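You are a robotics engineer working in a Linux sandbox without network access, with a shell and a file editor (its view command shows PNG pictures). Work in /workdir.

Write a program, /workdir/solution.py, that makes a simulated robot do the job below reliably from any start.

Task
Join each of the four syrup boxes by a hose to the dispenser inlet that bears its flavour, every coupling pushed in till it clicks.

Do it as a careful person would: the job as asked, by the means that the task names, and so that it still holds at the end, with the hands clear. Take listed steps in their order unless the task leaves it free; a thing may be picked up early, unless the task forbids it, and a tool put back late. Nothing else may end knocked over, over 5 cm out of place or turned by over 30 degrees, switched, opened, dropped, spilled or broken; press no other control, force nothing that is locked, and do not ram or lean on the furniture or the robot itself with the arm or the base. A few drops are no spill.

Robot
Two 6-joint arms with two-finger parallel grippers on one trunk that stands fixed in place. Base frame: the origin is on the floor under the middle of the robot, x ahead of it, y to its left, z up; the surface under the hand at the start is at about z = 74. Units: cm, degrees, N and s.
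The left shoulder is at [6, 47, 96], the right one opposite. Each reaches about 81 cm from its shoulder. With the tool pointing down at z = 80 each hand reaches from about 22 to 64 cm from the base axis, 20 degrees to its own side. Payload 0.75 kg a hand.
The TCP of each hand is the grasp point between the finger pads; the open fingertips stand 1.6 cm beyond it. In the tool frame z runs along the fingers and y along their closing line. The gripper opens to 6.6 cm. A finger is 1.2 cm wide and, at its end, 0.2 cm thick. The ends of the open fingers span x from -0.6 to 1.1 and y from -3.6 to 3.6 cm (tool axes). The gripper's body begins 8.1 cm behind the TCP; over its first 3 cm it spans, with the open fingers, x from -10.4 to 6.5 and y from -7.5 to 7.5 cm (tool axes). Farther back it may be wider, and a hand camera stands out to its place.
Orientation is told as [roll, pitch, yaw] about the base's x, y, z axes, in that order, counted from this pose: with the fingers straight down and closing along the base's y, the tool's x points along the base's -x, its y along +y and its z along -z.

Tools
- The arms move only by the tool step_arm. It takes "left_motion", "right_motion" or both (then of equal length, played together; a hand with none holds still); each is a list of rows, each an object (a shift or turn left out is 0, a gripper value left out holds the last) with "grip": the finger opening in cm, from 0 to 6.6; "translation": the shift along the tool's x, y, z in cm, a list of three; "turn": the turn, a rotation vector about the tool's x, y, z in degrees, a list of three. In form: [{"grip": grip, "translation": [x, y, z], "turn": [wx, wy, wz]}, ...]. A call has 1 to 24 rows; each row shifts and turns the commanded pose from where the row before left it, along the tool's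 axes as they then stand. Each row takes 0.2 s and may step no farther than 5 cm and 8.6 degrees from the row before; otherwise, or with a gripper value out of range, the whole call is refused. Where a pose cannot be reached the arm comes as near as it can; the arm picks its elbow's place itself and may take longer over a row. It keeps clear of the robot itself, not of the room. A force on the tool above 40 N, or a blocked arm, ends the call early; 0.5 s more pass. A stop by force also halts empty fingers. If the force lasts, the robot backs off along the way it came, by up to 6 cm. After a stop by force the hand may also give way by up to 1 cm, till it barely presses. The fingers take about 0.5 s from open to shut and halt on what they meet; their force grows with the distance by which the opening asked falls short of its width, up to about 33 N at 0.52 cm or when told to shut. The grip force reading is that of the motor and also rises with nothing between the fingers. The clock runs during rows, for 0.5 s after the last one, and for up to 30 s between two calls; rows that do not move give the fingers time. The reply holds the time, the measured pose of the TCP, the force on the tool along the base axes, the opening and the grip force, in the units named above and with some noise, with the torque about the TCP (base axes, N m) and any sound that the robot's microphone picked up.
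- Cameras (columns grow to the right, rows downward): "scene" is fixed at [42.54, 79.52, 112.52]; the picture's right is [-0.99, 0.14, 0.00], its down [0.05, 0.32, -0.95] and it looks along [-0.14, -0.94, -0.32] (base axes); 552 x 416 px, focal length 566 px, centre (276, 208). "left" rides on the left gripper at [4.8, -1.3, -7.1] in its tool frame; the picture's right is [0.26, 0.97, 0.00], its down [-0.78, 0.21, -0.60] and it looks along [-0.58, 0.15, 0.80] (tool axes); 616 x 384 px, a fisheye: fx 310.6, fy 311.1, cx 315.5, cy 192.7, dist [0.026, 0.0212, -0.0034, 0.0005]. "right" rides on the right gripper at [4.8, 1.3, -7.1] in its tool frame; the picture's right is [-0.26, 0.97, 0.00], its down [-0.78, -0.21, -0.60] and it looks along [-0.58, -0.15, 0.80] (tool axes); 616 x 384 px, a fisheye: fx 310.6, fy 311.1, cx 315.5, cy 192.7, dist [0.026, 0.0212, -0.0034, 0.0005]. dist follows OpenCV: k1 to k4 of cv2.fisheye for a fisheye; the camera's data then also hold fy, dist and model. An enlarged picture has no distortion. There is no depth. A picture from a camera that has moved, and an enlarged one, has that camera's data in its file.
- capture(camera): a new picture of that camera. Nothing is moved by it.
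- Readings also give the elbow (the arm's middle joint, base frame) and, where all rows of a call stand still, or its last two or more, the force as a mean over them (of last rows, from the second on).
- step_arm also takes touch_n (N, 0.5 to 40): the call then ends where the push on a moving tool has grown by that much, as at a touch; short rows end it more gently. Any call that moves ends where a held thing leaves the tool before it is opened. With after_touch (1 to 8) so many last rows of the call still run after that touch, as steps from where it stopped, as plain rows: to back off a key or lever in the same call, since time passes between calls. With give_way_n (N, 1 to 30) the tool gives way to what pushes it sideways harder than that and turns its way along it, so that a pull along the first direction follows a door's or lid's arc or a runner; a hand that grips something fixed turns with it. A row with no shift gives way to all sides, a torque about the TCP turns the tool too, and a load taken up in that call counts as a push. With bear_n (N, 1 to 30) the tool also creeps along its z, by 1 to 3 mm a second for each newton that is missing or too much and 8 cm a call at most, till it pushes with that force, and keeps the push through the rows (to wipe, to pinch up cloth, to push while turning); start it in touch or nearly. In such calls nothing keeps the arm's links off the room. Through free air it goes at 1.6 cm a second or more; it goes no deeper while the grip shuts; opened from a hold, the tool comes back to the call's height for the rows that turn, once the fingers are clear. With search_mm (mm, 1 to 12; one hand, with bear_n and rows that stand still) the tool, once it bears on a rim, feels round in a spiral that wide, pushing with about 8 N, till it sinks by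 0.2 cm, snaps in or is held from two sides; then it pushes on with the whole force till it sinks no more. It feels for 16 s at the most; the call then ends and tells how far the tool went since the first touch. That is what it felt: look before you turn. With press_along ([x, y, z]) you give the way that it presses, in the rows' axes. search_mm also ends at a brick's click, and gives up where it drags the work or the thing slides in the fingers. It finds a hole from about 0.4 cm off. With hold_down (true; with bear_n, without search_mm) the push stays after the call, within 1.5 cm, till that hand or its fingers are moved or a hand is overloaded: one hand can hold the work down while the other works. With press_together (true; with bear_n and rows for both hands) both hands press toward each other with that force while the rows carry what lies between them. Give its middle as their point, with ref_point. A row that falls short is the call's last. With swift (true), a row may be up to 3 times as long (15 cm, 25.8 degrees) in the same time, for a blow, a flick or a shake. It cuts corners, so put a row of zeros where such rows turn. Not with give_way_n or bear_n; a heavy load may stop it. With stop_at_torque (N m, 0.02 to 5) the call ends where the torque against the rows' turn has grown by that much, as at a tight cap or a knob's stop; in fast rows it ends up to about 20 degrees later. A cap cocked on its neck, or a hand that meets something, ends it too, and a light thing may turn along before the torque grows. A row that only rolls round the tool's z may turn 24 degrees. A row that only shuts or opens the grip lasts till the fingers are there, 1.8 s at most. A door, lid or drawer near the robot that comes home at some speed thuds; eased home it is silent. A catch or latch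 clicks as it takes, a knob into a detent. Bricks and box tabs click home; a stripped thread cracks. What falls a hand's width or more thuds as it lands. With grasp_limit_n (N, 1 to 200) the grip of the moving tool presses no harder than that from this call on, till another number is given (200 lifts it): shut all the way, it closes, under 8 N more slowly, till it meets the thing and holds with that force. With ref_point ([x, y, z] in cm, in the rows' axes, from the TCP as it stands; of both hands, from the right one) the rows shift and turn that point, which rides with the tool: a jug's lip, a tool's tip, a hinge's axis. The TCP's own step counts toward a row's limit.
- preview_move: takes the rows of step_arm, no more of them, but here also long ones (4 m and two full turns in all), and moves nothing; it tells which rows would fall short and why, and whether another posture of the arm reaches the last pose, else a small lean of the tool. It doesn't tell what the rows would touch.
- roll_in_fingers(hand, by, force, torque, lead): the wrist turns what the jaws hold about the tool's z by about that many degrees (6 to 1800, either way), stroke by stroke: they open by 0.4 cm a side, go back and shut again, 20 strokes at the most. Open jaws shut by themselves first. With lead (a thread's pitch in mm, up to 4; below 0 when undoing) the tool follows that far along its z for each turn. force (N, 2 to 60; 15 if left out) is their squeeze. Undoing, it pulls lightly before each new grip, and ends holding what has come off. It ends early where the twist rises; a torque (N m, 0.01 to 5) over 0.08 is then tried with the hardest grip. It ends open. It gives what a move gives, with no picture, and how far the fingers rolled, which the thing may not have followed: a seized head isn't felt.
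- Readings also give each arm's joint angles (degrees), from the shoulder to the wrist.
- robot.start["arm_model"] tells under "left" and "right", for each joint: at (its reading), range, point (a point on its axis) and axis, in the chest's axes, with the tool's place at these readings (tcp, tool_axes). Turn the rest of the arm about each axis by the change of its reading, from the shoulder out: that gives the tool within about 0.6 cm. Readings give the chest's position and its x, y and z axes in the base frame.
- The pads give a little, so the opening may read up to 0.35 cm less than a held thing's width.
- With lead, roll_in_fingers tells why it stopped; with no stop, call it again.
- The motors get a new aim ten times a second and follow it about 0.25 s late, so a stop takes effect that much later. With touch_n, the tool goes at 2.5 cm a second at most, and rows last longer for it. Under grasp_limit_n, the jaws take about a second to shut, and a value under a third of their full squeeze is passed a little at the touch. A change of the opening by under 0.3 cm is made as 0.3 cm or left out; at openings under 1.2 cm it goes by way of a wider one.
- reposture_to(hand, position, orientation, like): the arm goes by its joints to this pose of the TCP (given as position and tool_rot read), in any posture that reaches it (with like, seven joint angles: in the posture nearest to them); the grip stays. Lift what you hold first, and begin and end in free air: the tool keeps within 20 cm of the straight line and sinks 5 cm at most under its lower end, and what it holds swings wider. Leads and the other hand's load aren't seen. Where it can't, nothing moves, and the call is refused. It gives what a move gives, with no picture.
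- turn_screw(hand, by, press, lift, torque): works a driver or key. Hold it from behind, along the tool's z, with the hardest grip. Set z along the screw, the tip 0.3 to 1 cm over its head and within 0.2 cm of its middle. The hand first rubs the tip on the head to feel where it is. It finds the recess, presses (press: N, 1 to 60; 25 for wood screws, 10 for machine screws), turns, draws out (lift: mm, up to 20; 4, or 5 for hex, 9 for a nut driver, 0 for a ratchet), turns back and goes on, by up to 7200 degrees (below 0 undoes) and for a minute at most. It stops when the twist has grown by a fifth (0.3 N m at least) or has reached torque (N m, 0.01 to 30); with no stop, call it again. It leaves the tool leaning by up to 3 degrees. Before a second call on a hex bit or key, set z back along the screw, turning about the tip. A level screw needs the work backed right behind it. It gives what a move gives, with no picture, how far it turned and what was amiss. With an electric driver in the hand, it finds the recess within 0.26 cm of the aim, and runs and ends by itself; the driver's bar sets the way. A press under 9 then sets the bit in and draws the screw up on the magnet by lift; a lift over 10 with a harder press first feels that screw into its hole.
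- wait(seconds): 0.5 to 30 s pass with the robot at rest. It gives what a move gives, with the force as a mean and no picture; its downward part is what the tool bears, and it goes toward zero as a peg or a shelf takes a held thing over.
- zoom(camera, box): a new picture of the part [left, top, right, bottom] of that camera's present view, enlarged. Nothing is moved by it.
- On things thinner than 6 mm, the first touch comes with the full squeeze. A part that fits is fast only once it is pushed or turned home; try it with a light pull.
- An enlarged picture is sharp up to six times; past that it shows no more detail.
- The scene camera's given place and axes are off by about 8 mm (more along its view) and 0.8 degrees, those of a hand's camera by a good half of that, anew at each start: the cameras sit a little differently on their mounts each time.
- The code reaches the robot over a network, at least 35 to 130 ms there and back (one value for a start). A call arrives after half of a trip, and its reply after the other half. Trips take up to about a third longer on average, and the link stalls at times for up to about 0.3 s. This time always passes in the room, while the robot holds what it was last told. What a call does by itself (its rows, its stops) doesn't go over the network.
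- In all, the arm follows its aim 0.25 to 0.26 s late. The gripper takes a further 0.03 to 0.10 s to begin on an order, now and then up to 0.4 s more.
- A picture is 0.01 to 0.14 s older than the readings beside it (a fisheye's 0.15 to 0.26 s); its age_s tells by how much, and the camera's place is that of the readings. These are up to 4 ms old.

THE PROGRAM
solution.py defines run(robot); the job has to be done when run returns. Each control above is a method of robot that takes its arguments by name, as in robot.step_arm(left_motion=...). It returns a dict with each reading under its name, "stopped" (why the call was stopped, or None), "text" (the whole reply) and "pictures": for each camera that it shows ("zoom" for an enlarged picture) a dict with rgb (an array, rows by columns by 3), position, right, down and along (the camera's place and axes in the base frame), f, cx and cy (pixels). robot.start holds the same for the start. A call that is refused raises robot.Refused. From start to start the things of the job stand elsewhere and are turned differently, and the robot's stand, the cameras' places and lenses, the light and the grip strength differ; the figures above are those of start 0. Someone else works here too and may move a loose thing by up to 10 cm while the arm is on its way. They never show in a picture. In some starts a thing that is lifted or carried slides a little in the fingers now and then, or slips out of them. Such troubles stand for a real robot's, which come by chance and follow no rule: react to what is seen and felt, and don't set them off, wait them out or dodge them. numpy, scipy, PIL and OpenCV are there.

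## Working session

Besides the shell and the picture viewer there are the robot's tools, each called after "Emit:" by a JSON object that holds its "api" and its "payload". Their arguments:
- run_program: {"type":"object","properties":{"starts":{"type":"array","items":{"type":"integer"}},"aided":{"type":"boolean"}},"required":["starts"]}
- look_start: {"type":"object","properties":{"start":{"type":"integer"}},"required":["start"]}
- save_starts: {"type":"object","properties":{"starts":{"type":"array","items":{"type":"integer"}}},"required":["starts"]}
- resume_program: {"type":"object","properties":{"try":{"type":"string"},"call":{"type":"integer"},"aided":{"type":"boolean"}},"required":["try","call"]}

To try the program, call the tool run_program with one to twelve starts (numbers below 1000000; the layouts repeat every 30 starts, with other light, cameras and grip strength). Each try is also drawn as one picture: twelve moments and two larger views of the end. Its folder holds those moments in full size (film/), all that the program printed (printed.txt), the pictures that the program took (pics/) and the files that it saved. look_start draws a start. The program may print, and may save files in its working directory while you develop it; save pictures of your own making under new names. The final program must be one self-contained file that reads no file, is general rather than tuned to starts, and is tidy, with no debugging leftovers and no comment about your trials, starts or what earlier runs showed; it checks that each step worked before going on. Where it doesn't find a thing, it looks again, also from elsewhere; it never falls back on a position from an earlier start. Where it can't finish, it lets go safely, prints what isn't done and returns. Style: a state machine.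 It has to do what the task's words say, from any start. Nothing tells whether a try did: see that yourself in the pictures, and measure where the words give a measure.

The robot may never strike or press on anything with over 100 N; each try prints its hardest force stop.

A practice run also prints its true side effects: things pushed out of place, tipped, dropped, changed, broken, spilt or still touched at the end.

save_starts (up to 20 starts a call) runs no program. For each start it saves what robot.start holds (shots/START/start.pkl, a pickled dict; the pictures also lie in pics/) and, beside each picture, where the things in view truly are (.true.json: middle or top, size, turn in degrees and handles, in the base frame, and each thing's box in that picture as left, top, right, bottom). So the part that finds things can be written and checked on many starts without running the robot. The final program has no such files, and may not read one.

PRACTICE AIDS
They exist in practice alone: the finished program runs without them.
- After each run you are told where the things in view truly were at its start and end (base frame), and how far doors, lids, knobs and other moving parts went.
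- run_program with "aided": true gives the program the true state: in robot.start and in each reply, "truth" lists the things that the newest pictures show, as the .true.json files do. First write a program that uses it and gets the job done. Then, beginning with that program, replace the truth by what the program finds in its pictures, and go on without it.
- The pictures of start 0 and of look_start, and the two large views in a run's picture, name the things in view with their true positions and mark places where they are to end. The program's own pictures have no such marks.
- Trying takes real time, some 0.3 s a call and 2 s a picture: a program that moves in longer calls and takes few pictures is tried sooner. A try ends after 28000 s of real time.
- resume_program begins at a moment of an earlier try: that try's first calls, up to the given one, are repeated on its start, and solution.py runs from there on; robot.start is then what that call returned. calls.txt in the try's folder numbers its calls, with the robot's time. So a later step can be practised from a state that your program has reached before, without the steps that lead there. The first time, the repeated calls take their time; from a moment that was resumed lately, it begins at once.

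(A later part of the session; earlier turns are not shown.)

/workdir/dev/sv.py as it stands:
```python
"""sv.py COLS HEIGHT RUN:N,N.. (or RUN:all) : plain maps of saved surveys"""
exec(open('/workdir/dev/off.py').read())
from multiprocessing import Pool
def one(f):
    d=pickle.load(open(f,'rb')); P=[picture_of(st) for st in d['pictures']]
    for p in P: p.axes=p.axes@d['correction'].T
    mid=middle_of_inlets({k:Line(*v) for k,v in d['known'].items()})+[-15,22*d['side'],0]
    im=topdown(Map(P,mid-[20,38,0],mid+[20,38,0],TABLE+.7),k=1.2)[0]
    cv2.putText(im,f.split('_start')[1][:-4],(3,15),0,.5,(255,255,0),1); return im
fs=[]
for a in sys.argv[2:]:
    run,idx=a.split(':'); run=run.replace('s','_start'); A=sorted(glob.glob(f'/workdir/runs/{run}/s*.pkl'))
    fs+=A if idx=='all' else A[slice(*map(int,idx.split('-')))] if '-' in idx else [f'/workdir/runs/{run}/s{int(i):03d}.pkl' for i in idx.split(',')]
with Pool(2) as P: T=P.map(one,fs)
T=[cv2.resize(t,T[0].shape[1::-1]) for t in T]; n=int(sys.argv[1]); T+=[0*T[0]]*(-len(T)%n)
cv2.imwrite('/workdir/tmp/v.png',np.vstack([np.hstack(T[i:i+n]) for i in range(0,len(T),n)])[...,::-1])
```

```bash
cd /workdir; cat dev/parts/g_job.py; cat dev/dbg.py
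```

```text
# ------------------------------------------------------------------ the job

class Job:
    """A state machine: each state is a method that returns the next one.

    A hose goes to its box first and is then traced from there to its other end, which goes to the inlet.
    A coupling that no one hand can both pick and plug is first laid down where one can.
    """
    MOST_ROUNDS = 45

    def __init__(self, robot):
        self.robot = robot
        self.arms = {arm.side: arm for arm in (Arm(robot, 'left'), Arm(robot, 'right'))}
        self.corrections = {side: np.eye(3) for side in self.arms}
        self.sockets, self.side_of, self.order, self.plugged = {}, {}, [], set()
        self.rounds = self.attempt = 0
        self.arm = self.taker = self.survey = self.target = None
        self.coupling = self.grasp = self.held = self.socket = self.roll = self.after_pick = self.tug = None
        self.start_afresh()

    def start_afresh(self):
        """Forgets what went wrong with the last target."""
        self.failed_grasps, self.phantoms, self.covered, self.failed_ways = [], [], [], []
        self.shifts = self.drags = self.doubts = self.regrips = 0
        self.doubtful, self.hint, self.plugging = False, None, None

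    def run(self):
        state = self.find_the_sockets
        while state is not None:
            note(f'[{max(a.reply["time"] for a in self.arms.values()):.0f}]', state.__name__)
            try:
                state = state()
            except (Setback, self.robot.Refused) as trouble:
                note('SETBACK', state.__name__, trouble)
                self.attempt += 1
                state = self.recover(state, trouble)

    def recover(self, failed, trouble):
        """The state that follows on a setback."""
        if failed in (self.go_to_coupling, self.pick):
            self.failed_grasps.append((self.coupling, self.grasp))
        if isinstance(trouble, Covered):
            self.covered.append(self.coupling)
        if failed in (self.carry, self.insert, self.press, self.regrip):
            self.failed_ways.append((self.arm, self.grasp.tilt))
            if self.plugging and self.plugging.inside:
                return self.regrip if self.regrips < 3 else self.release
            if 0.3 < self.arm.opening < 2.1:
                return self.put_down
        if failed == self.release:
            return self.look if self.order else self.find_the_sockets
        return None if failed == self.finish else self.release

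    def use(self, arm):
        """Makes this the working arm, with the other out of its way."""
        if arm is not self.arm:
            other = self.arms[-arm.side]
            other.travel(Pose(np.array([30, 42 * other.side, 104]), hand_axes(X, 0)))
            self.arm = arm

    def survey_side(self, side):
        self.use(self.arms[side])
        pictures = look_over(self.arm, middle_of_inlets(self.sockets)[1], self.attempt)
        keep('survey', pictures, self, side)
        self.survey = Survey(side, pictures, self.corrections[side], self.sockets, self.plugged)
        self.sockets = self.survey.sockets

    def amend(self, surveyed, found):
        """Lets what the hand has found from nearby correct this survey and the later ones of its side."""
        self.survey.amend(surveyed, found)
        self.corrections[self.survey.side], self.sockets = self.survey.correction, self.survey.sockets

    @property
    def anchor(self):
        """The socket that holds the other end of the hose for the target, or None."""
        return next((key for key in self.plugged if key[0] == self.target[0]), None)

    @property
    def spare_hose(self):
        """Whether a loose hose lies on the target's side besides the one for the target."""
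        begun = {flavour for flavour, _ in self.plugged} | {self.target[0]}
        return any(side == self.survey.side and flavour not in begun for flavour, side in self.side_of.items())

    def moves_for_pair(self, rear, front):
        """The moves that may come next to part two loose hoses."""
        survey = self.survey
        inner, outer = survey.inner_bed(), survey.outer_bed(front)
        rear_end = min(rear.start, rear.end, key=lambda end: end.origin[0])
        tangled = bool(survey.map.crossings(rear.path, front.path))
        note('  pair', outer.holds(rear), inner.holds(front), is_ready(self.arms[survey.side], rear_end), survey.is_slipping(rear), survey.is_parked(front), survey.map.crossings(rear.path, front.path))
        if survey.is_slipping(rear) and not tangled:
            return [Move(rear, inner, front, lifted=True)]
        moves = []
        if tangled or not survey.is_parked(front):
            moves += [Move(front, outer, rear, lifted=tangled)]
        if tangled or outer.holds(rear) > 8 or not is_ready(self.arms[survey.side], rear_end):
            moves += [Move(rear, inner, front, lifted=True)]
        if tangled and not survey.is_parked(front):
            moves += [Move(rear, survey.outer_bed(rear), front, lifted=True), Move(front, inner, rear, lifted=True)]
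        return moves

    def moves_before(self, hose):
        """The moves of loose hoses of which one is called for before this hose is taken."""
        survey = self.survey
        if self.spare_hose and not self.anchor:
            return [move for _, *pair in survey.loose_pairs()[:1] for move in self.moves_for_pair(*pair)]
        if self.spare_hose:
            return [Move(spare, survey.outer_bed(spare), hose) for spare in sorted(survey.second_hoses(hose), key=lambda way: way.cost)[:1]
                    if spare.cost < UNTRACED and not survey.is_parked(spare)]
        return [] if self.anchor or survey.is_parked(hose) else [Move(hose, survey.outer_bed(hose))]

    def best_fetch(self, hoses):
        """How to bring the end of the likeliest hose that allows it into the open; None if none does."""
        survey, anchor = self.survey, self.survey.plugged.get(self.anchor)
        for hose in [hose for hose in hoses[:3] if hose.cost < hoses[0].cost + 8 or not self.anchor]:
            places = self.places_for(hose.end)
            fetch = cheapest(fetch for arm in self.arms.values()
                             for fetch in fetches(hose, arm, survey, places, anchor, self.failed_grasps))
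            if fetch is not None:
                return fetch
        return None

    def places_for(self, coupling):
        return resting_places(self.survey, self.taker, min(2 * self.shifts + 3, 8), coupling, self.survey.plugged.get(self.anchor))

    def plugging_ways(self, spare):
        """What it costs each arm, for each tilt of its hand, to plug a coupling into the target."""
        found = {(arm, tilt): plugging_roll(arm, self.survey, self.target, self.sockets[self.target], nominal_hold(tilt), spare)
                 for arm in self.arms.values() for tilt in (25, 35)}
        return {way: best[0] + 2 * self.failed_ways.count(way) for way, best in found.items() if best is not None}

    def candidates(self):
        """The hoses whose ends may serve for the target, the best first."""
        survey, spare_hose = self.survey, self.spare_hose
        hoses = survey.far_ends(self.anchor, self.hint, spare_hose) if self.anchor else survey.first_ends(spare_hose)
        hoses = [hose.dearer(8 * (1 - survey.certainty(hose.end)) * sum(distance(hose.end, place) < 3 for place in self.phantoms))
                 for hose in hoses]
        hoses.sort(key=lambda hose: hose.cost)
        note('  ends', *[f'{hose.cost:.1f}@{hose.end.at(3)[:2]}' for hose in hoses[:4]])
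        keep('ends', self, hoses)
        rivals = [hose for hose in hoses[1:] if hose.cost < hoses[0].cost + 4
                  and (distance(hose.end, hoses[0].end) > 7 or survey.certainty(hose.end) > 0)]
        known = hoses and self.hint and self.hint.weight == SURE and distance(self.hint.place, hoses[0].end) < 4.5
        self.doubtful = bool(self.anchor and spare_hose and self.doubts < 3 and rivals and not known)
        return hoses

    # ---- states

    def find_the_sockets(self):
        self.rounds += 1
        if self.rounds > 4:
            return self.finish
        found = {}
        for side, arm in self.arms.items():
            self.use(arm)
            found[side] = find_sockets(socket_map(look_over(arm, 0, self.attempt)))
        both = [key for key in found[1] if key in found[-1] and key[1] == 'inlet']
        offset = np.median([found[1][key].origin - found[-1][key].origin for key in both], 0)
        middle = middle_of_inlets({**found[1], **found[-1]})[1]
        for key in itertools.product(FLAVOURS, ('box', 'inlet')):
            lines = [(side, sockets[key].shifted(-side * offset / 2)) for side, sockets in found.items() if key in sockets]
            if not lines:
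                raise Setback(f'the {key[0]} {key[1]} is not to be seen')
            side, self.sockets[key] = max(lines, key=lambda item: item[0] * (item[1].origin[1] - middle))
        return self.settle_the_order

    def settle_the_order(self):
        middle = middle_of_inlets(self.sockets)[1]
        aside = {flavour: self.sockets[flavour, 'box'].origin[1] - middle for flavour in FLAVOURS}
        self.side_of = {flavour: int(np.sign(aside[flavour])) for flavour in FLAVOURS}
        # The inner boxes come first, and of each pair the one whose hose has to change hands, while there is room for that.
        by_distance = sorted(FLAVOURS, key=lambda flavour: abs(aside[flavour]))
        flavours = sorted(FLAVOURS, key=lambda flavour: (flavour in by_distance[2:], aside[flavour] * (middle + 2) > 0, abs(aside[flavour])))
        self.order = [(flavour, kind) for kind in ('box', 'inlet') for flavour in flavours[:2]]
        self.order += itertools.product(flavours[2:], ('box', 'inlet'))
        return self.look

    def look(self):
        self.rounds += 1
        self.target = next((key for key in self.order if key not in self.plugged), None)
        if self.target is None or self.rounds > self.MOST_ROUNDS:
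            return self.finish
        self.survey_side(self.side_of[self.target[0]])
        if self.survey.empty_sockets():
            note('EMPTY', self.survey.empty_sockets())
            self.plugged -= self.survey.empty_sockets()
            return self.look
        return self.choose

    def choose(self):
        """Settles which hand takes which coupling how, and whether that goes to the socket or to another place first."""
        survey, hoses = self.survey, self.candidates()
        plugging = self.plugging_ways(spare=1) or self.plugging_ways(spare=0)
        note('  target', self.target, {(a.name, t): round(c, 1) for (a, t), c in plugging.items()})
        if not plugging or not hoses:
            raise Setback('no coupling is to be seen' if plugging else 'no hand reaches the socket')
        self.taker, least = min(plugging, key=plugging.get)[0], min(plugging.values())
        ways = [(cost - least, arm, [grasp for grasp in PLUGGING_GRASPS if grasp.tilt == tilt], self.carry)
                for (arm, tilt), cost in plugging.items() if not self.doubtful]
        ways += [(8 if arm is self.taker else 10, arm, SHIFTING_GRASPS, self.put_down) for arm in self.arms.values()]
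        plans = []
        for hose, (cost, arm, grasps, then) in itertools.product(hoses[:1] if self.anchor else hoses, ways):
            found = best_grasp(arm, survey, hose.end, grasps, self.failed_grasps)
            if found is not None:
                cost += 20 * sum(distance(hose.end, place) < 3 or survey.certainty(hose.end) < 0.4 for place in self.covered)
                plans.append((hose.cost + cost + found[0], hose, arm, found[1], then))
        best = cheapest(plans)
        moves = self.moves_before(best[1] if best else hoses[0]) if self.drags < 4 else []
        self.tug = best_removal(moves, self.arms[survey.side], survey, self.failed_grasps)
        if self.tug is not None:
            self.drags += 1
            return self.settle_on(self.tug.arm, self.tug.stretch, self.tug.grasp, self.draw_free)
        self.doubts += self.doubtful
        if self.doubtful and self.doubts == 1:
            raise Setback('it is not clear which coupling ends the hose')
        if best is None or best[0] > hoses[0].cost + 20:
            self.tug = self.best_fetch(hoses)
            if self.tug is not None and (best is None or self.tug.cost + 14 < best[0]):
                return self.settle_on(self.tug.arm, self.tug.stretch, self.tug.grasp, self.draw_free)
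        if best is None:
            raise Setback('no coupling can be grasped')
        _, hose, arm, grasp, then = best
        return self.settle_on(arm, hose.end, grasp, then)

    def settle_on(self, arm, coupling, grasp, after_pick):
        self.coupling, self.grasp, self.after_pick = coupling, grasp, after_pick
        note('  plan', 0.0, arm.name, self.coupling, self.grasp, self.after_pick.__name__, 'doubtful' * int(self.doubtful))
        keep('plan', self, arm)
        self.use(arm)
        return self.go_to_coupling

    def go_to_coupling(self):
        found = approach(self.arm, self.survey, self.coupling, self.grasp)
        if not self.grasp.on_hose:
            self.amend(self.coupling.at(COUPLING.middle), found.at(COUPLING.middle))
        self.coupling = found
        return self.pick

    def pick(self):
        self.held = take(self.arm, self.coupling, self.grasp)
        if not self.grasp.on_hose:
            lift(self.arm, self.held, self.grasp)
        return self.after_pick

    def draw_free(self):
        """Tugs at the hose. The next look tells what that has done; a further tug will take hold elsewhere."""
        self.failed_grasps.append((self.coupling, self.grasp))
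        self.phantoms, self.covered, self.hint = self.phantoms + self.covered, [], self.tug.hint or self.hint
        pull(self.arm, self.tug)
        return self.release

    def carry(self):
        """Brings the coupling to above the socket, and finds the socket and the roll of the hand for it."""
        arm, (flavour, kind), guess = self.arm, self.target, self.sockets[self.target]
        way = plugging_roll(arm, self.survey, self.target, guess, nominal_hold(self.grasp.tilt), 0)
        if way is None:
            raise Setback('the socket is out of reach')
        arm.renew_aim()
        self.held, self.socket = find_socket(arm, self.held, flavour, guess, way[1])
        check_grip(arm, self.grasp)
        note('  guess', self.socket.origin - guess.origin)
        if kind == 'inlet':
            self.amend(guess.origin, self.socket.origin)
        else:
            self.sockets[self.target] = Line(np.r_[self.socket.origin[:2], SOCKET_HEIGHT], unit(self.socket.axis * LEVEL))
        way = plugging_roll(arm, self.survey, self.target, self.socket, self.held, 0)
        note('  roll', way, 'place', -self.held.origin @ self.held.axis, 'tilt', tilt_of(self.held))
        if way is None or -self.held.origin @ self.held.axis < 2.45 or tilt_of(self.held) > 45:
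            raise Setback('the coupling cannot be plugged in as it lies in the fingers')
        self.roll = way[1]
        if kind == 'box' and not self.spare_hose:
            # The hose's other end hangs under the hand; it is set down aside, where it will stay clear of the plug.
            aside = plugging_pose(self.held, self.socket, 5.5, self.roll).shifted(UP - 5 * self.survey.side * Y)
            if arm.reaches(aside) and self.survey.obstacles.hand_clearance(aside, 2) > 1:
                arm.travel(aside, step=3)
        return self.insert

    def insert(self):
        self.plugging = Plugging(self.arm, self.held, self.socket, self.target[0], self.roll)
        self.plugging.rehearse()
        return self.press

    def press(self):
        for _ in range(3):
            if not self.plugging.inside:
                self.plugging.line_up()
            if self.plugging.press_home():
                self.plugged.add(self.target)
                self.start_afresh()
                note('PLUGGED', self.target)
                return self.release
        raise Setback('the coupling does not click')

    def regrip(self):
        self.regrips += 1
        self.plugging.take_again()
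        return self.press

    def put_down(self):
        arm, survey = self.arm, self.survey
        if arm.pose.position[2] < CARRY_HEIGHT - 3:
            back = arm.aim.shifted(3 * self.held.to_base(arm.aim).axis)
            arm.follow([back, back.raised_to(CARRY_HEIGHT)], step=2)
        place, pose = best_laying(arm, survey, self.grasp, self.places_for(self.coupling))
        self.hint, self.shifts = Hint(place, 0 if self.doubtful else SURE), self.shifts + 1
        lay_down(arm, pose)
        return self.release

    def release(self):
        self.plugging = None
        let_go(self.arm)
        return self.look if self.order else self.find_the_sockets

    def finish(self):
        for side in self.arms:
            self.use(self.arms[side])
        keep('final', self)
        for flavour, kind in itertools.product(FLAVOURS, ('box', 'inlet')):
            if (flavour, kind) not in self.plugged:
                print(f'Not done: no coupling has clicked into the {flavour} {kind}.')


def run(robot):
    Job(robot).run()
# ---- development helpers
import pickle
np.set_printoptions(precision=2, suppress=True, linewidth=220)
def fmt(a):
    if isinstance(a, Line): return f'L({a.origin} {a.axis})'
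    if isinstance(a, (float, np.floating)): return f'{a:.2f}'
    return str(a)
def note(*a):
    with open('log.txt', 'a') as f: print(*[fmt(x) for x in a], f'#{_count[0]}', file=f)
_count = [0]
def save_img(name, rgb):
    _count[0] += 1
    cv2.imwrite(f'd{_count[0]:03d}_{name}.jpg', rgb[..., ::-1], [1, 88])
def draw_fit(picture, shape, line, text=''):
    im = (255 * (picture.rgb / 255.) ** 0.7).astype('u1').copy()
    im[~picture.clear, 2] = 120
    for u in picture.project(shape.outline(line, picture.eye)[0]):
        if np.isfinite(u).all() and np.abs(u).max() < 5000: cv2.circle(im, (int(u[0]), int(u[1])), 1, (255, 0, 0), -1)
    cv2.putText(im, text, (5, 40), 0, 0.8, (255, 255, 0), 2)
    return im
_locate, _refine, _inside = locate, refine, [0]
def locate(picture, shape, *a, **k):
    _inside[0] = 1; r = _locate(picture, shape, *a, **k); _inside[0] = 0
    if r[1] < 0.65 and shape in (SOCKET, COUPLING):
        st = {**{k: v for k, v in picture.__dict__.items() if k not in ('log', 'rgb', 'clear')}, 'rgb': cv2.imencode('.png', picture.rgb)[1], 'clear': np.packbits(picture.clear)}
        pickle.dump((st, shape is SOCKET, tuple(a[0])), open(f'l{_count[0] + 1:03d}.pkl', 'wb'))
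    save_img('loc_' + ('S' if shape is SOCKET else 'C'), draw_fit(picture, shape, r[0], f'{r[1]:.2f}')); return r
def refine(picture, shape, *a, **k):
    r = _refine(picture, shape, *a, **k)
    if not _inside[0]: save_img('ref_' + ('S' if shape is SOCKET else 'C'), draw_fit(picture, shape, r[0], f'{r[1]:.2f}'))
    return r
def truth_marks(things, C=None, S=None):
    C = [] if C is None else C; S = {} if S is None else S
    for t in things:
        if t['name'] == 'syrup hose': hose = t
        if 'coupling' in t['name']:
            c = np.array(t['centre']); k = np.array(hose['corners']); d = np.linalg.norm(k - c, axis=1); a = unit(k[d.argmin()] - c)
            if d.min() < 3.2 and not any(np.linalg.norm(o.at(2.85) - c) < 1 for o in C): C.append(Line(c - 2.85 * a, a))
        if 'box' in t['name']:
            a = heading(np.radians(t['yaw'] + 90)); S[t['name'].split()[0], 'box'] = Line(np.array([*t['centre'][:2], 78.2]) - 11.6 * a, a)
        if 'disp' in t['name']:
            for n, dy in zip(('mint', 'lemon', 'grape', 'peach'), (7.5, 2.5, -2.5, -7.5)): S[n, 'inlet'] = Line(np.array([t['centre'][0] - 11.6, t['centre'][1] + dy, 78.2]), X)
    return C, S

def topdown(m, im=None, k=2):
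    if im is None: im=np.clip(np.exp(m.log)-15,0,255).astype('u1')
    elif im.ndim==2: im=np.dstack([(np.clip(im,0,1)*255).astype('u1')]*3)
    out=cv2.resize(np.ascontiguousarray(np.swapaxes(im,0,1)[::-1,::-1]),None,fx=k,fy=k)
    def px(p):
        c=(np.asarray(p)[...,:2]-m.low)/m.CELL*k
        return np.stack([out.shape[1]-c[...,1],out.shape[0]-c[...,0]],-1).round().astype(int)
    return out,px
_kept = {}
def draw_survey(s, ends=(), coupling=None, text=''):
    im, px = topdown(s.map, k=1.5)
    for k, l in s.sockets.items(): cv2.line(im, px(s.map.image_of(l.origin)), px(s.map.image_of(l.at(2))), (0, 0, 0), 1)
    for c in s.loose: cv2.circle(im, px(c.at(3.1)), 1 + int(2.5 * s.certainty(c)), (0, 160, 0), -1)
    cv2.line(im, px([s.edge, -99]), px([s.edge, 99]), (255, 128, 0), 1)
    for hose, col in zip(ends[:2], ((255, 0, 0), (0, 0, 255))):
        if len(hose.path) > 1: cv2.polylines(im, [px(hose.path)], False, col, 1)
    for _, path, end, cost in ends[:3]:
        cv2.putText(im, f'{cost:.0f}', px(end.at(-1.5)), 0, .5, (255, 255, 0), 1)
    if coupling is not None: cv2.circle(im, px(coupling.at(3.1)), 13, (255, 0, 255), 1)
    cv2.putText(im, text, (5, im.shape[0] - 8), 0, .55, (255, 255, 0), 2)
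    return im
_truths = []
_picture = Arm.picture
def _pic(self):
    r = self.robot.capture(camera=self.name); _truths.append(r.get('truth')); del _truths[:-5]
    return self.develop(r['pictures'][self.name])
Arm.picture = _pic
def true_hoses(truths):
    H = {}
    for t in truths:
        if isinstance(t, dict): t = t.get('things') or sum([v for v in t.values() if isinstance(v, list)], [])
        hose = None
        for x in t or []:
            if x['name'] == 'syrup hose':
                c = np.array(x['centre']); hose = next((k for k in H if np.linalg.norm(c - k) < 0.6), tuple(c)); H.setdefault(hose, [])
            if 'coupling' in x['name'] and hose is not None and not any(np.linalg.norm(np.array(x['centre']) - o) < 0.6 for o in H[hose]): H[hose].append(np.array(x['centre']))
    return list(H.values())
def judge(j):
    H = _kept.get('truth')
    if not H or j.grasp.on_hose: return ''
    p = j.coupling.at(2.85); d, h, c = min(((np.linalg.norm((c - p)[:2]) + 3 * (c[2] > 77.5), i, k) for i, h in enumerate(H) for k, c in enumerate(h)))
    other = [o for k, o in enumerate(H[h]) if k != c]; low = [o for h in H for o in h if o[2] < 73]
    good = (other and np.linalg.norm(other[0] - j.survey.plugged[j.anchor].at(2.85)) < 5) if j.anchor else not (other and other[0][2] > 77.9)
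    return f'true {d:.1f} ' + ('' if good and d < 4.5 else 'WRONG ') + ('LOW' if low else '')
def keep(what, *a):
    if what == 'survey':
        pictures, j, side = a; _count[0] += 1; _kept.pop('ends', None); _kept['truth'] = true_hoses(_truths)
        state = [{**{k: v for k, v in p.__dict__.items() if k not in ('log', 'rgb', 'clear')}, 'rgb': cv2.imencode('.png', p.rgb)[1], 'clear': np.packbits(p.clear)} for p in pictures]
        pickle.dump(dict(pictures=state, known={k: tuple(v) for k, v in j.sockets.items()}, plugged=set(j.plugged), side=side, truth=_kept['truth'], correction=j.corrections[side],
                         target=j.target, hint=j.hint and (tuple(j.hint.place), j.hint.weight)), open(f's{_count[0]:03d}.pkl', 'wb'))
        note('  survey', f's{_count[0]:03d}')
    if what == 'ends': _kept['ends'] = a[1]
    if what == 'plan':
        j, arm = a; note('  judge', judge(j))
        im = draw_survey(j.survey, _kept.get('ends', ()), j.coupling, f'{_count[0] + 1} {j.target[0]} {j.target[1]} {arm.name} {j.after_pick.__name__}')
        if j.grasp.on_hose:
            px = topdown(j.survey.map, k=1.5)[1]; t = j.tug; g = t.stretch.at(3.1); cv2.polylines(im, [px([g] + [p.position for p in t.way])], False, (0, 255, 255), 2); t.hint and cv2.line(im, px(t.hint.place.at(1)), px(t.hint.place.at(5.7)), (0, 255, 0), 2)
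        save_img('map', im)
    if what == 'above':
        area, c, off = a; im, px = topdown(area, k=3); cv2.line(im, px(c.shifted(off).origin), px(c.shifted(off).at(5.7)), (255, 0, 0), 1); save_img('above', im)
    if what == 'final':
        j = a[0]; print('rounds', j.rounds, 'setbacks', j.attempt, 'plugged', len(j.plugged)); pairs = set()
        for side in (1, -1):
            try:
                j.survey_side(side); save_img('map', draw_survey(j.survey, text='final'))
                for h in _kept['truth']:
                    keys = [min(j.sockets, key=lambda k: np.linalg.norm(j.sockets[k].at(-1.4) - c)) if abs(c[2] - 78.2) < 0.25 else ('loose', '') for c in h]
                    if len(keys) == 2: pairs.add(' '.join(sorted(k[0][:2] + k[1][:1] for k in keys)))
            except Setback as e: note('final', e)
        note('PAIRS', sorted(pairs)); j.use(j.arms[1])

Job.MOST_ROUNDS = 32
_recover = Job.recover
def _rec(self, *a):
    if self.attempt >= 10: self.rounds = 99
    return _recover(self, *a)
Job.recover = _rec
```

```bash
cd /workdir; export OMP_NUM_THREADS=1 OPENBLAS_NUM_THREADS=1; python3 dev/sum.py 048; python3 dev/sum.py 047; python3 dev/sv.py 3 048s43:28,33,75,85 048s50:93,140,145,150,155
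```

```text
== 048_start40
 | gb m14 L TUG#3 | gb m16 L shift p2.2 | gb m10 L OK | mb m2 R OK | gi m5 L shift | gi m42 R OK | mi m11 R TUG#76 | mi m24 R shift p2.2 | mi m57 R TUG#86 | mi m49 R OK | lb m5 L OK | li m0 L TUG#131 !!draw_free hose caught #135 || EMPTY {('lemon', 'box')} #136 | lb m1 L !!carry socket not seen #146 | lb m15 L TUG#147 !!pick fingers do not hold what they should #151 | lb m12 L TUG#152 | lb m12 L p2.9 !!go_to_coupling coupling does not lie open wh #161 | lb m29 L !!go_to_coupling coupling does not lie open wh #166 | lb m14 L !!go_to_coupling coupling does not lie open wh #171 | lb m19 L !!go_to_coupling coupling does not lie open wh #176 | lb m1 L p2.9 !!go_to_coupling coupling does not lie open wh #181 | lb m30 L p2.9 !!go_to_coupling coupling does not lie open wh #186 | lb m11 L !!go_to_coupling coupling does not lie open wh #191 || PAIRS [] #195
== 048_start43
 | gb m12 L TUG#3 | gb m16 L OK | mb m6 R TUG#28 | mb m11 R OK | gi m17 R shift | gi m27 R OK !!mi m8 choose no coupling can grasped #75 !!mi m5 choose no coupling can grasped #76 !!mi m8 choose no coupling can grasped #77 !!mi m5 choose no coupling can grasped #78 !!mi m8 choose no coupling can grasped #79 | mi m4 R TUG#80 | mi m10 R !!go_to_coupling hoses no longer lie as they d #87 | mi m18 R p2.9 OK | lb m2 L OK | li m8 L TUG#129 | li m6 R TUG#134 | li m11 R OK | pb m7 R !!go_to_coupling coupling does not lie open wh #164 | pb m2 R shift p3.3b | pb m8 R TUG#170 !!pick fingers do not hold what they should #174 | pb m11 R OK !!pi m10 choose no coupling can grasped #198 | pi m1 R p3.9 !!go_to_coupling coupling does not lie open wh #203 || PAIRS [] #207
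== 048_start44
 | mb m7 R TUG#3 | mb m10 R OK | gb m1 L OK | mi m19 R shift | mi m27 L OK | gi m14 L TUG#71 | gi m10 L TUG#76 | gi m16 L shift | gi m23 L OK | pb m4 R OK | pi m8 R TUG#129 | pi m19 R shift !!pi m1 choose no coupling can grasped #139 !!pi m2 choose no coupling can grasped #140 | pi m2 R shift !!pick stopped in row 2 (right hand): force on #145 !!pi m3 choose no coupling can grasped #146 !!pi m1 choose no coupling can grasped #147 !!pi m3 choose no coupling can grasped #148 !!pi m1 choose no coupling can grasped #149 !!pi m3 choose no coupling can grasped #150 !!pi m1 choose no coupling can grasped #151 !!pi m3 choose no coupling can grasped #152 || PAIRS [] #156
== 048_start46
 | mb m9 R shift !!go_to_coupling coupling does not lie open wh #7 | mb m3 R TUG#8 | mb m1 R OK | gb m3 L OK | mi m8 R TUG#53 | mi m38 R TUG#58 | mi m37 R TUG#63 | mi m38 R shift | mi m43 L OK | gi m4 L TUG#94 | gi m24 L shift p4.1 | gi m9 L TUG#104 | gi m32 L shift p4.1 | gi m50 L OK | pb m14 R OK | pi m10 R TUG#151 | pi m5 R TUG#156 | pi m35 R OK | lb m6 L OK(25,12) | li m19 L TUG#216 | li m42 L OK || PAIRS [] #243
== 048_start49
 | mb m16 R TUG#3 | mb m16 R OK | gb m3 L TUG#29 | gb m4 L TUG#34 | gb m4 L OK !!mi m10 choose no coupling can grasped #62 !!mi m6 choose no coupling can grasped #63 !!mi m4 choose it not clear which coupling ends hose #64 !!mi m17 choose no coupling can grasped #65 !!mi m8 choose no coupling can grasped #66 !!mi m6 choose no coupling can grasped #67 !!mi m6 choose no coupling can grasped #68 !!mi m17 choose no coupling can grasped #69 !!mi m8 choose no coupling can grasped #70 !!mi m4 choose no coupling can grasped #71 || PAIRS [] #75
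== 048_start50
 | mb m5 R TUG#3 | mb m7 R !!press coupling does not click #63 | mb m3 R !!pick finger has come down on something #68 | mb m3 R p2.9 !!pick finger has come down on something #73 | mb m4 R OK | gb m3 L OK | mi m18 R shift | mi m17 L OK | gi m10 L TUG#140 | gi m30 L TUG#145 | gi m33 L TUG#150 | gi m32 L shift | gi m17 L OK | pb m4 R OK | pi m17 R p2.9 OK | lb m7 L p3.9 !!go_to_coupling coupling does not lie open wh #225 | lb m- L shift p2.2b !!go_to_coupling hoses no longer lie as they d #228 !!lb m0 choose no coupling can grasped #229 | lb m0 L shift p2.2b !!go_to_coupling hoses no longer lie as they d #232 | lb m7 L TUG#233 !!draw_free hose caught #237 | lb m- L shift p2.2b !!go_to_coupling coupling does not lie open wh #242 | lb m- L !!go_to_coupling coupling does not lie open wh #247 || PAIRS [] #251
== 048_start52
 | mb m5 R TUG#3 | mb m11 R shift p3.3b !!go_to_coupling coupling does not lie open wh #12 | mb m4 R OK | gb m7 L TUG#31 | gb m11 L !!pick stopped in row 8 (left hand): held thin #40 | gb m13 L p2.9 OK | mi m20 R shift | mi m25 R TUG#70 | mi m16 R shift | mi m32 R TUG#80 | mi m22 L p2.9 OK | gi m15 L shift p4.1 | gi m20 R shift | gi m11 R OK | pb m1 R OK | pi m32 R OK | lb m4 L OK !!li m20 choose no hand reaches socket #200 | li m18 L TUG#201 !!li m18 choose no hand reaches socket #206 !!li m15 choose no hand reaches socket #207 !!li m19 choose no hand reaches socket #208 !!li m14 choose no hand reaches socket #209 | li m18 L p3.9 OK || PAIRS [] #237
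== 048_start62
 | gb m4 L !!pick finger has come down on something #7 | gb m3 L OK | mb m9 R TUG#30 | mb m12 R OK | gi m12 L shift | gi m39 L !!carry coupling cannot plugged in as it lies  #70 | gi m3 R p2.9 !!go_to_coupling coupling does not lie open wh #75 | gi m13 R TUG#76 | gi m8 R OK | mi m17 R OK | lb m3 L shift p2.2b !!go_to_coupling hoses no longer lie as they d #122 | lb m3 R shift !!go_to_coupling coupling does not lie open wh #127 | lb m- L !!go_to_coupling coupling does not lie open wh #132 | lb m2 L !!go_to_coupling coupling does not lie open wh #137 | lb m3 L shift p3.3b !!go_to_coupling hoses no longer lie as they d #140 | lb m3 R shift !!go_to_coupling coupling does not lie open wh #145 | lb m1 L p2.9 !!go_to_coupling coupling does not lie open wh #150 || PAIRS [] #154
== 047_start32
 | gb m15 L TUG#3 | gb m5 L OK | mb m5 R TUG#29 | mb m4 R OK | gi m9 L shift | gi m24 R shift | gi m23 R shift | gi m25 R OK | mi m16 R OK | lb m4 R shift p4.1 !!go_to_coupling coupling does not lie open wh #115 | lb m0 L !!go_to_coupling coupling does not lie open wh #120 | lb m4 L shift p2.2b !!go_to_coupling hoses no longer lie as they d #123 | lb m0 L p2.9 !!go_to_coupling coupling does not lie open wh #128 !!lb m- choose no coupling can grasped #129 | lb m- L !!go_to_coupling hoses no longer lie as they d #132 | lb m0 L shift p2.2b !!go_to_coupling hoses no longer lie as they d #135 | lb m0 L !!go_to_coupling coupling does not lie open wh #140 !!lb m5 choose no coupling can grasped #141 | lb m1 L !!go_to_coupling hoses no longer lie as they d #144 || PAIRS [] #148
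== 047_start34
 | mb m12 R TUG#3 | mb m13 R OK | gb m4 L OK | mi m12 L shift | mi m38 L shift | mi m36 L shift | mi m36 L shift | mi m39 L shift | mi m26 L OK | gi m5 L TUG#97 | gi m19 L shift !!release pose out of reach #106 | gi m38 L OK | pb m4 R OK | pi m16 R OK | lb m1 L OK(13,14) | li m10 L p3.9 !!pick finger has come down on something #202 | li m16 L p2.9 OK || PAIRS [] #228
== 047_start35
 | mb m2 R TUG#3 | mb m1 R OK | gb m6 L TUG#30 | gb m5 L OK | mi m11 R shift | mi m24 L OK | gi m16 L OK | pb m3 R OK | pi m25 R TUG#124 | pi m38 R OK | lb m4 L OK | li m16 L TUG#172 | li m18 L OK || PAIRS [] #198
== 047_start37
 | mb m5 R TUG#3 | mb m8 R !!pick stopped in row 5 (right hand): held thi #13 | mb m11 R p2.9 OK | gb m8 L TUG#35 | gb m9 L OK | mi m17 R shift | mi m40 R !!carry coupling cannot plugged in as it lies  #75 !!mi m1 choose it not clear which coupling ends hose #76 | mi m2 L shift ? | mi m0 L shift ? p2.2 !!go_to_coupling coupling does not lie open wh #86 | mi m2 L TUG#87 !!pick fingers do not hold what they should #91 !!mi m22 choose no coupling can grasped #92 | mi m26 R TUG#93 !!go_to_coupling hose does not lie where it wa #96 | mi m22 R TUG#97 !!go_to_coupling pose out of reach #99 | mi m25 R TUG#100 | mi m24 R TUG#105 | mi m24 R TUG#110 | mi m24 R TUG#115 | mi m22 R TUG#120 | mi m18 R TUG#125 | mi m19 R TUG#130 | mi m20 R TUG#135 | mi m20 R TUG#140 | mi m22 R TUG#145 | mi m20 R TUG#150 | mi m18 R TUG#155 | mi m20 R TUG#160 | mi m18 R TUG#165 | mi m18 R TUG#170 | mi m23 R TUG#175 | mi m18 R TUG#180 || PAIRS [] #188
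== 047_start41
 | mb m5 R TUG#3 | mb m4 R OK | gb m9 L TUG#30 | gb m10 L OK | mi m19 R shift | mi m38 L shift | mi m25 L OK | gi m16 L p2.9 OK | pb m4 R OK | pi m26 R TUG#125 | pi m22 R OK | lb m4 L OK | li m28 L TUG#172 | li m36 L OK || PAIRS [] #201
== 047_start45
 | gb m7 L TUG#3 | gb m12 L OK | mb m6 R TUG#28 | mb m8 R OK | gi m17 R shift p3.3b | gi m37 R shift | gi m28 R OK | mi m25 R shift | mi m23 R OK | lb m4 L OK | li m28 L TUG#137 | li m8 R p2.9 OK(14,12) | pb m4 R OK | pi m30 R p3.9 OK || PAIRS [] #226
```

View /workdir/tmp/v.png

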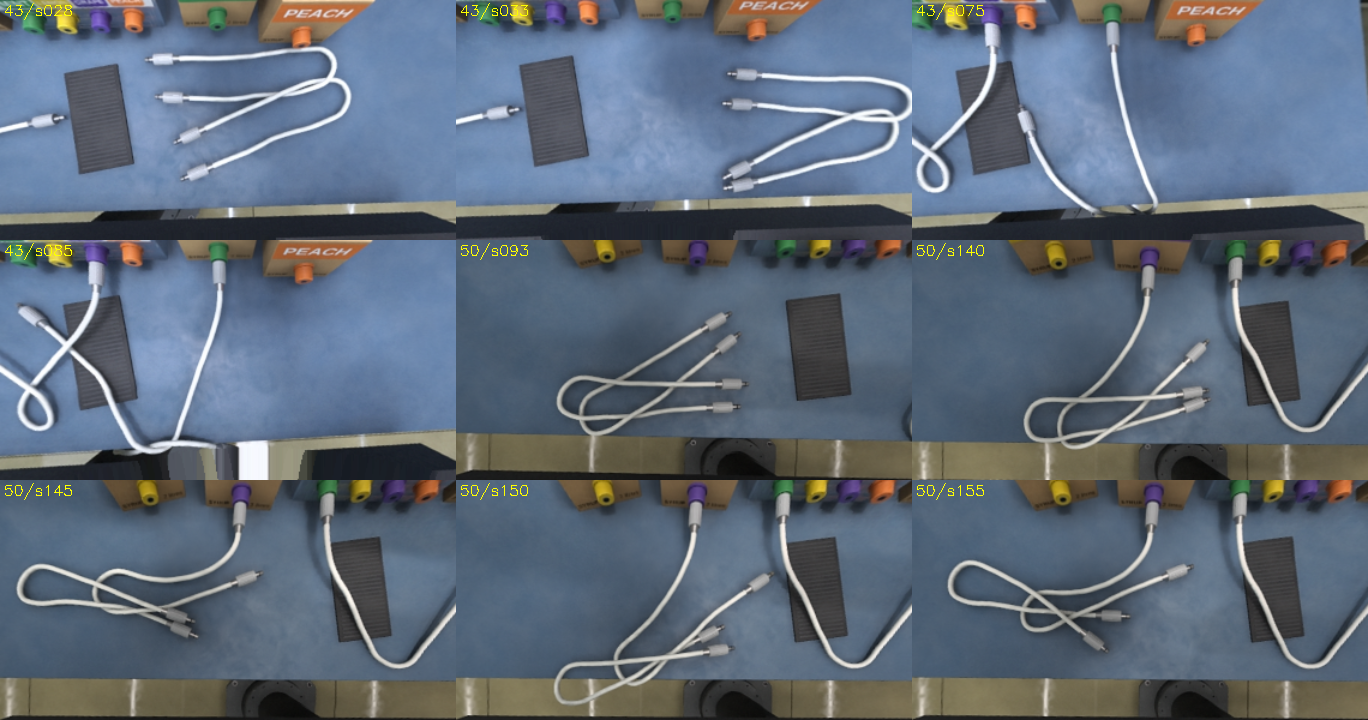

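```bash
cd /workdir; export OMP_NUM_THREADS=1 OPENBLAS_NUM_THREADS=1; ls runs/047_start37/*.pkl | tr '\n' ' ' | sed 's/runs.047_start37.//g'; echo; python3 dev/sv.py 3 047s37:76,92,105,110 048s49:3,8,62 048s44:129,134,139,146,152
```

```text
l011.pkl l045.pkl l046.pkl l085.pkl l086.pkl s003.pkl s008.pkl s014.pkl s035.pkl s040.pkl s063.pkl s068.pkl s076.pkl s077.pkl s082.pkl s087.pkl s092.pkl s093.pkl s097.pkl s100.pkl s105.pkl s110.pkl s115.pkl s120.pkl s125.pkl s130.pkl s135.pkl s140.pkl s145.pkl s150.pkl s155.pkl s160.pkl s165.pkl s170.pkl s175.pkl s180.pkl s185.pkl s187.pkl 
```

View /workdir/tmp/v.png

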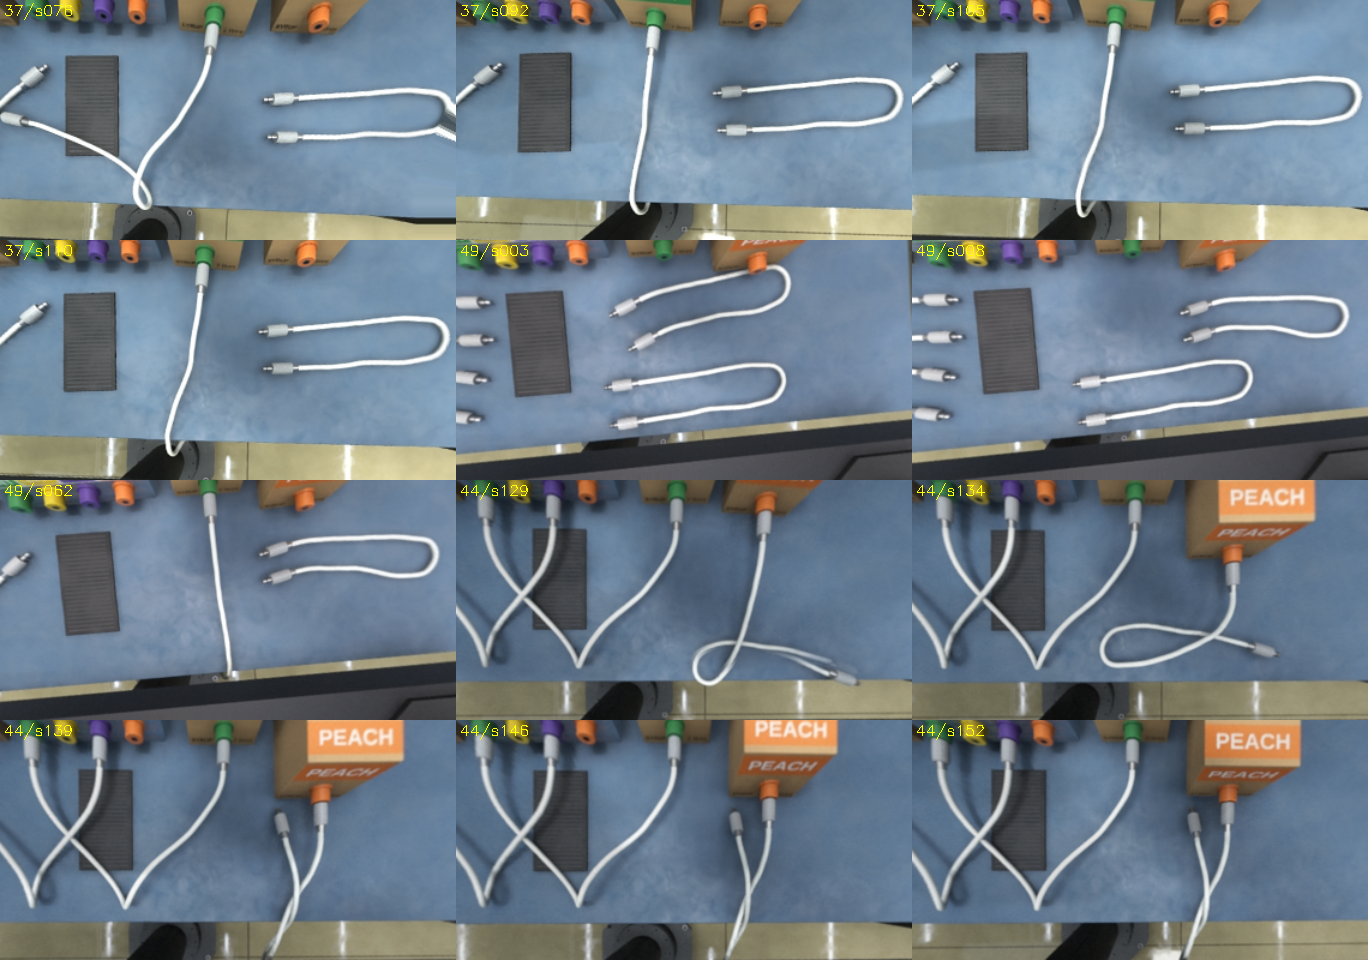

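```bash
cd /workdir; export OMP_NUM_THREADS=1 OPENBLAS_NUM_THREADS=1; cp -r dev/parts dev/parts_050; cat dev/ed.py; cat dev/oc.py; cat dev/mkres.py; cat dev/res.py; cat dev/build.sh
```

```text
def _p(f):
    f += '' if f.endswith('.py') else '.py'
    return f if f.startswith('/') else '/workdir/dev/'+('parts/' if f[1]=='_' else '')+f
def sub(f, a, b, n=1):
    p=_p(f); s=open(p).read()
    assert a in s, (f,a[:60]); open(p,'w').write(s.replace(a,b,n))
def between(f,a,b,new):
    p=_p(f); s=open(p).read(); i=s.index(a); j=s.index(b,i) if b else len(s); open(p,'w').write(s[:i]+new+s[j:])
"""oc.py RUN:N ... : runs choose offline on saved surveys and draws the plans"""
exec(open('/workdir/dev/off.py').read())
from multiprocessing import Pool
def job_of(f):
    d=pickle.load(open(f,'rb')); st=int(f.split('_start')[1].split('/')[0])
    j=Job(types.SimpleNamespace(start=pickle.load(open(f'/workdir/shots/{st%30}/start.pkl','rb'))))
    j.use=lambda arm:setattr(j,'arm',arm); j.survey=survey_of(f); j.sockets=j.survey.sockets; j.plugged=set(d['plugged']); j.settle_the_order(); j.target=d['target']
    j.hint=d['hint'] and Hint(Line(*d['hint'][0]),d['hint'][1]); return j
def one(a):
    global note
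    run,n=a.split(':'); out=[a]; note=lambda *x:out.append(' '.join(fmt(y) for y in x)[:170]) if x[0].strip() in SHOW else None
    j=job_of(f"/workdir/runs/{run.replace('s','_start')}/s{int(n):03d}.pkl"); j.doubts=1; t=time.process_time()
    try: j.choose()
    except Setback as e: out.append(str(e))
    im=draw_survey(j.survey,_kept.get('ends',()),j.coupling,f"{a} {j.arm and j.arm.name} {j.after_pick and j.after_pick.__name__}")
    if j.grasp and j.grasp.on_hose:
        px=topdown(j.survey.map,k=1.5)[1]; u=j.tug; cv2.polylines(im,[px([u.stretch.at(3.1)]+[p.position for p in u.way])],False,(0,255,255),2); out.append(f'tug {u.cost:.1f} top {max(p.position[2] for p in u.way)-74:.0f}')
    print(*out,f'{time.process_time()-t:.0f}s',flush=True); return im[60:]
SHOW=os.environ.get('SHOW','pair ends').split()
if __name__=='__main__':
    with Pool(2) as P: T=P.map(one,sys.argv[1:])
    T=[cv2.resize(t,(470,260),interpolation=cv2.INTER_AREA) for t in T]; n=min(4,len(T)); T+=[0*T[0]]*(-len(T)%n)
    cv2.imwrite('/workdir/tmp/v.png',np.vstack([np.hstack(T[i:i+n]) for i in range(0,len(T),n)])[...,::-1])
"""mkres.py ROUNDS 029s1:157 ... : builds a solution that resumes at those surveys; prints the resume arguments"""
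import sys,re,glob,os
cases={}
for a in sys.argv[2:]:
    run,n=a.split(':'); run=run.replace('s','_start'); L=open(f'/workdir/runs/{run}/log.txt').read().split('\n')
    i=max(i for i,l in enumerate(L) if l.startswith('  survey s') and int(l.split()[1][1:])<=int(n)); f=L[i].split()[1]
    t=next(float(re.match(r'\[(\d+)\]',l).group(1)) for l in L[i::-1] if re.match(r'\[\d+\] look',l))
    C=[l.split() for l in open(f'/workdir/runs/{run}/calls.txt')]; c=min(C,key=lambda c:abs(float(c[1])-t))
    cases[float(c[1])]=(f'/workdir/runs/{run}/{f}.pkl',int(run.split('start')[1])); print(run,c[0],f)
open('/workdir/tmp/xr.py','w').write(f'''
CASES={cases!r}
Job.MOST_ROUNDS={sys.argv[1]}
def run(robot):
    now=robot.start; f,st=CASES[min(CASES,key=lambda t:abs(t-now['time']))]; d=pickle.load(open(f,'rb'))
    robot.start=pickle.load(open(f'/workdir/shots/{{st%30}}/start.pkl','rb'))
    j=Job(robot)
    for a in j.arms.values(): a.read(now); a.aim=a.pose; a.renew_aim()
    j.sockets={{k:Line(*v) for k,v in d['known'].items()}}; j.plugged=set(d['plugged']); j.corrections[d['side']]=d['correction']
    j.hint=d['hint'] and Hint(Line(*d['hint'][0]),d['hint'][1])
    j.find_the_sockets=j.settle_the_order
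    j.run()
''')
os.system('/workdir/dev/build.sh dev/dbg.py tmp/xr.py')
def resumed(robot, name, shot):
    now = robot.start
    robot.start = pickle.load(open(f'/workdir/shots/{shot}/start.pkl', 'rb'))
    arm = Arm(robot, name); arm.read(now); arm.aim = arm.pose
    return arm
def heard(arm):
    return (arm.reply['stopped'] or '')[:62], [l for l in arm.reply['text'].split('\n') if l.startswith('heard')]
def torques(arm):
    J = arm.forward(arm.angles)[1]
    return J.T @ np.r_[arm.reply[arm.name + '_force'], 100 * np.array(arm.reply[arm.name + '_torque'])] / 100
#!/bin/bash
# build.sh [extra files...] -> solution.py
cd /workdir; cat dev/parts/*.py "$@" > solution.py
```

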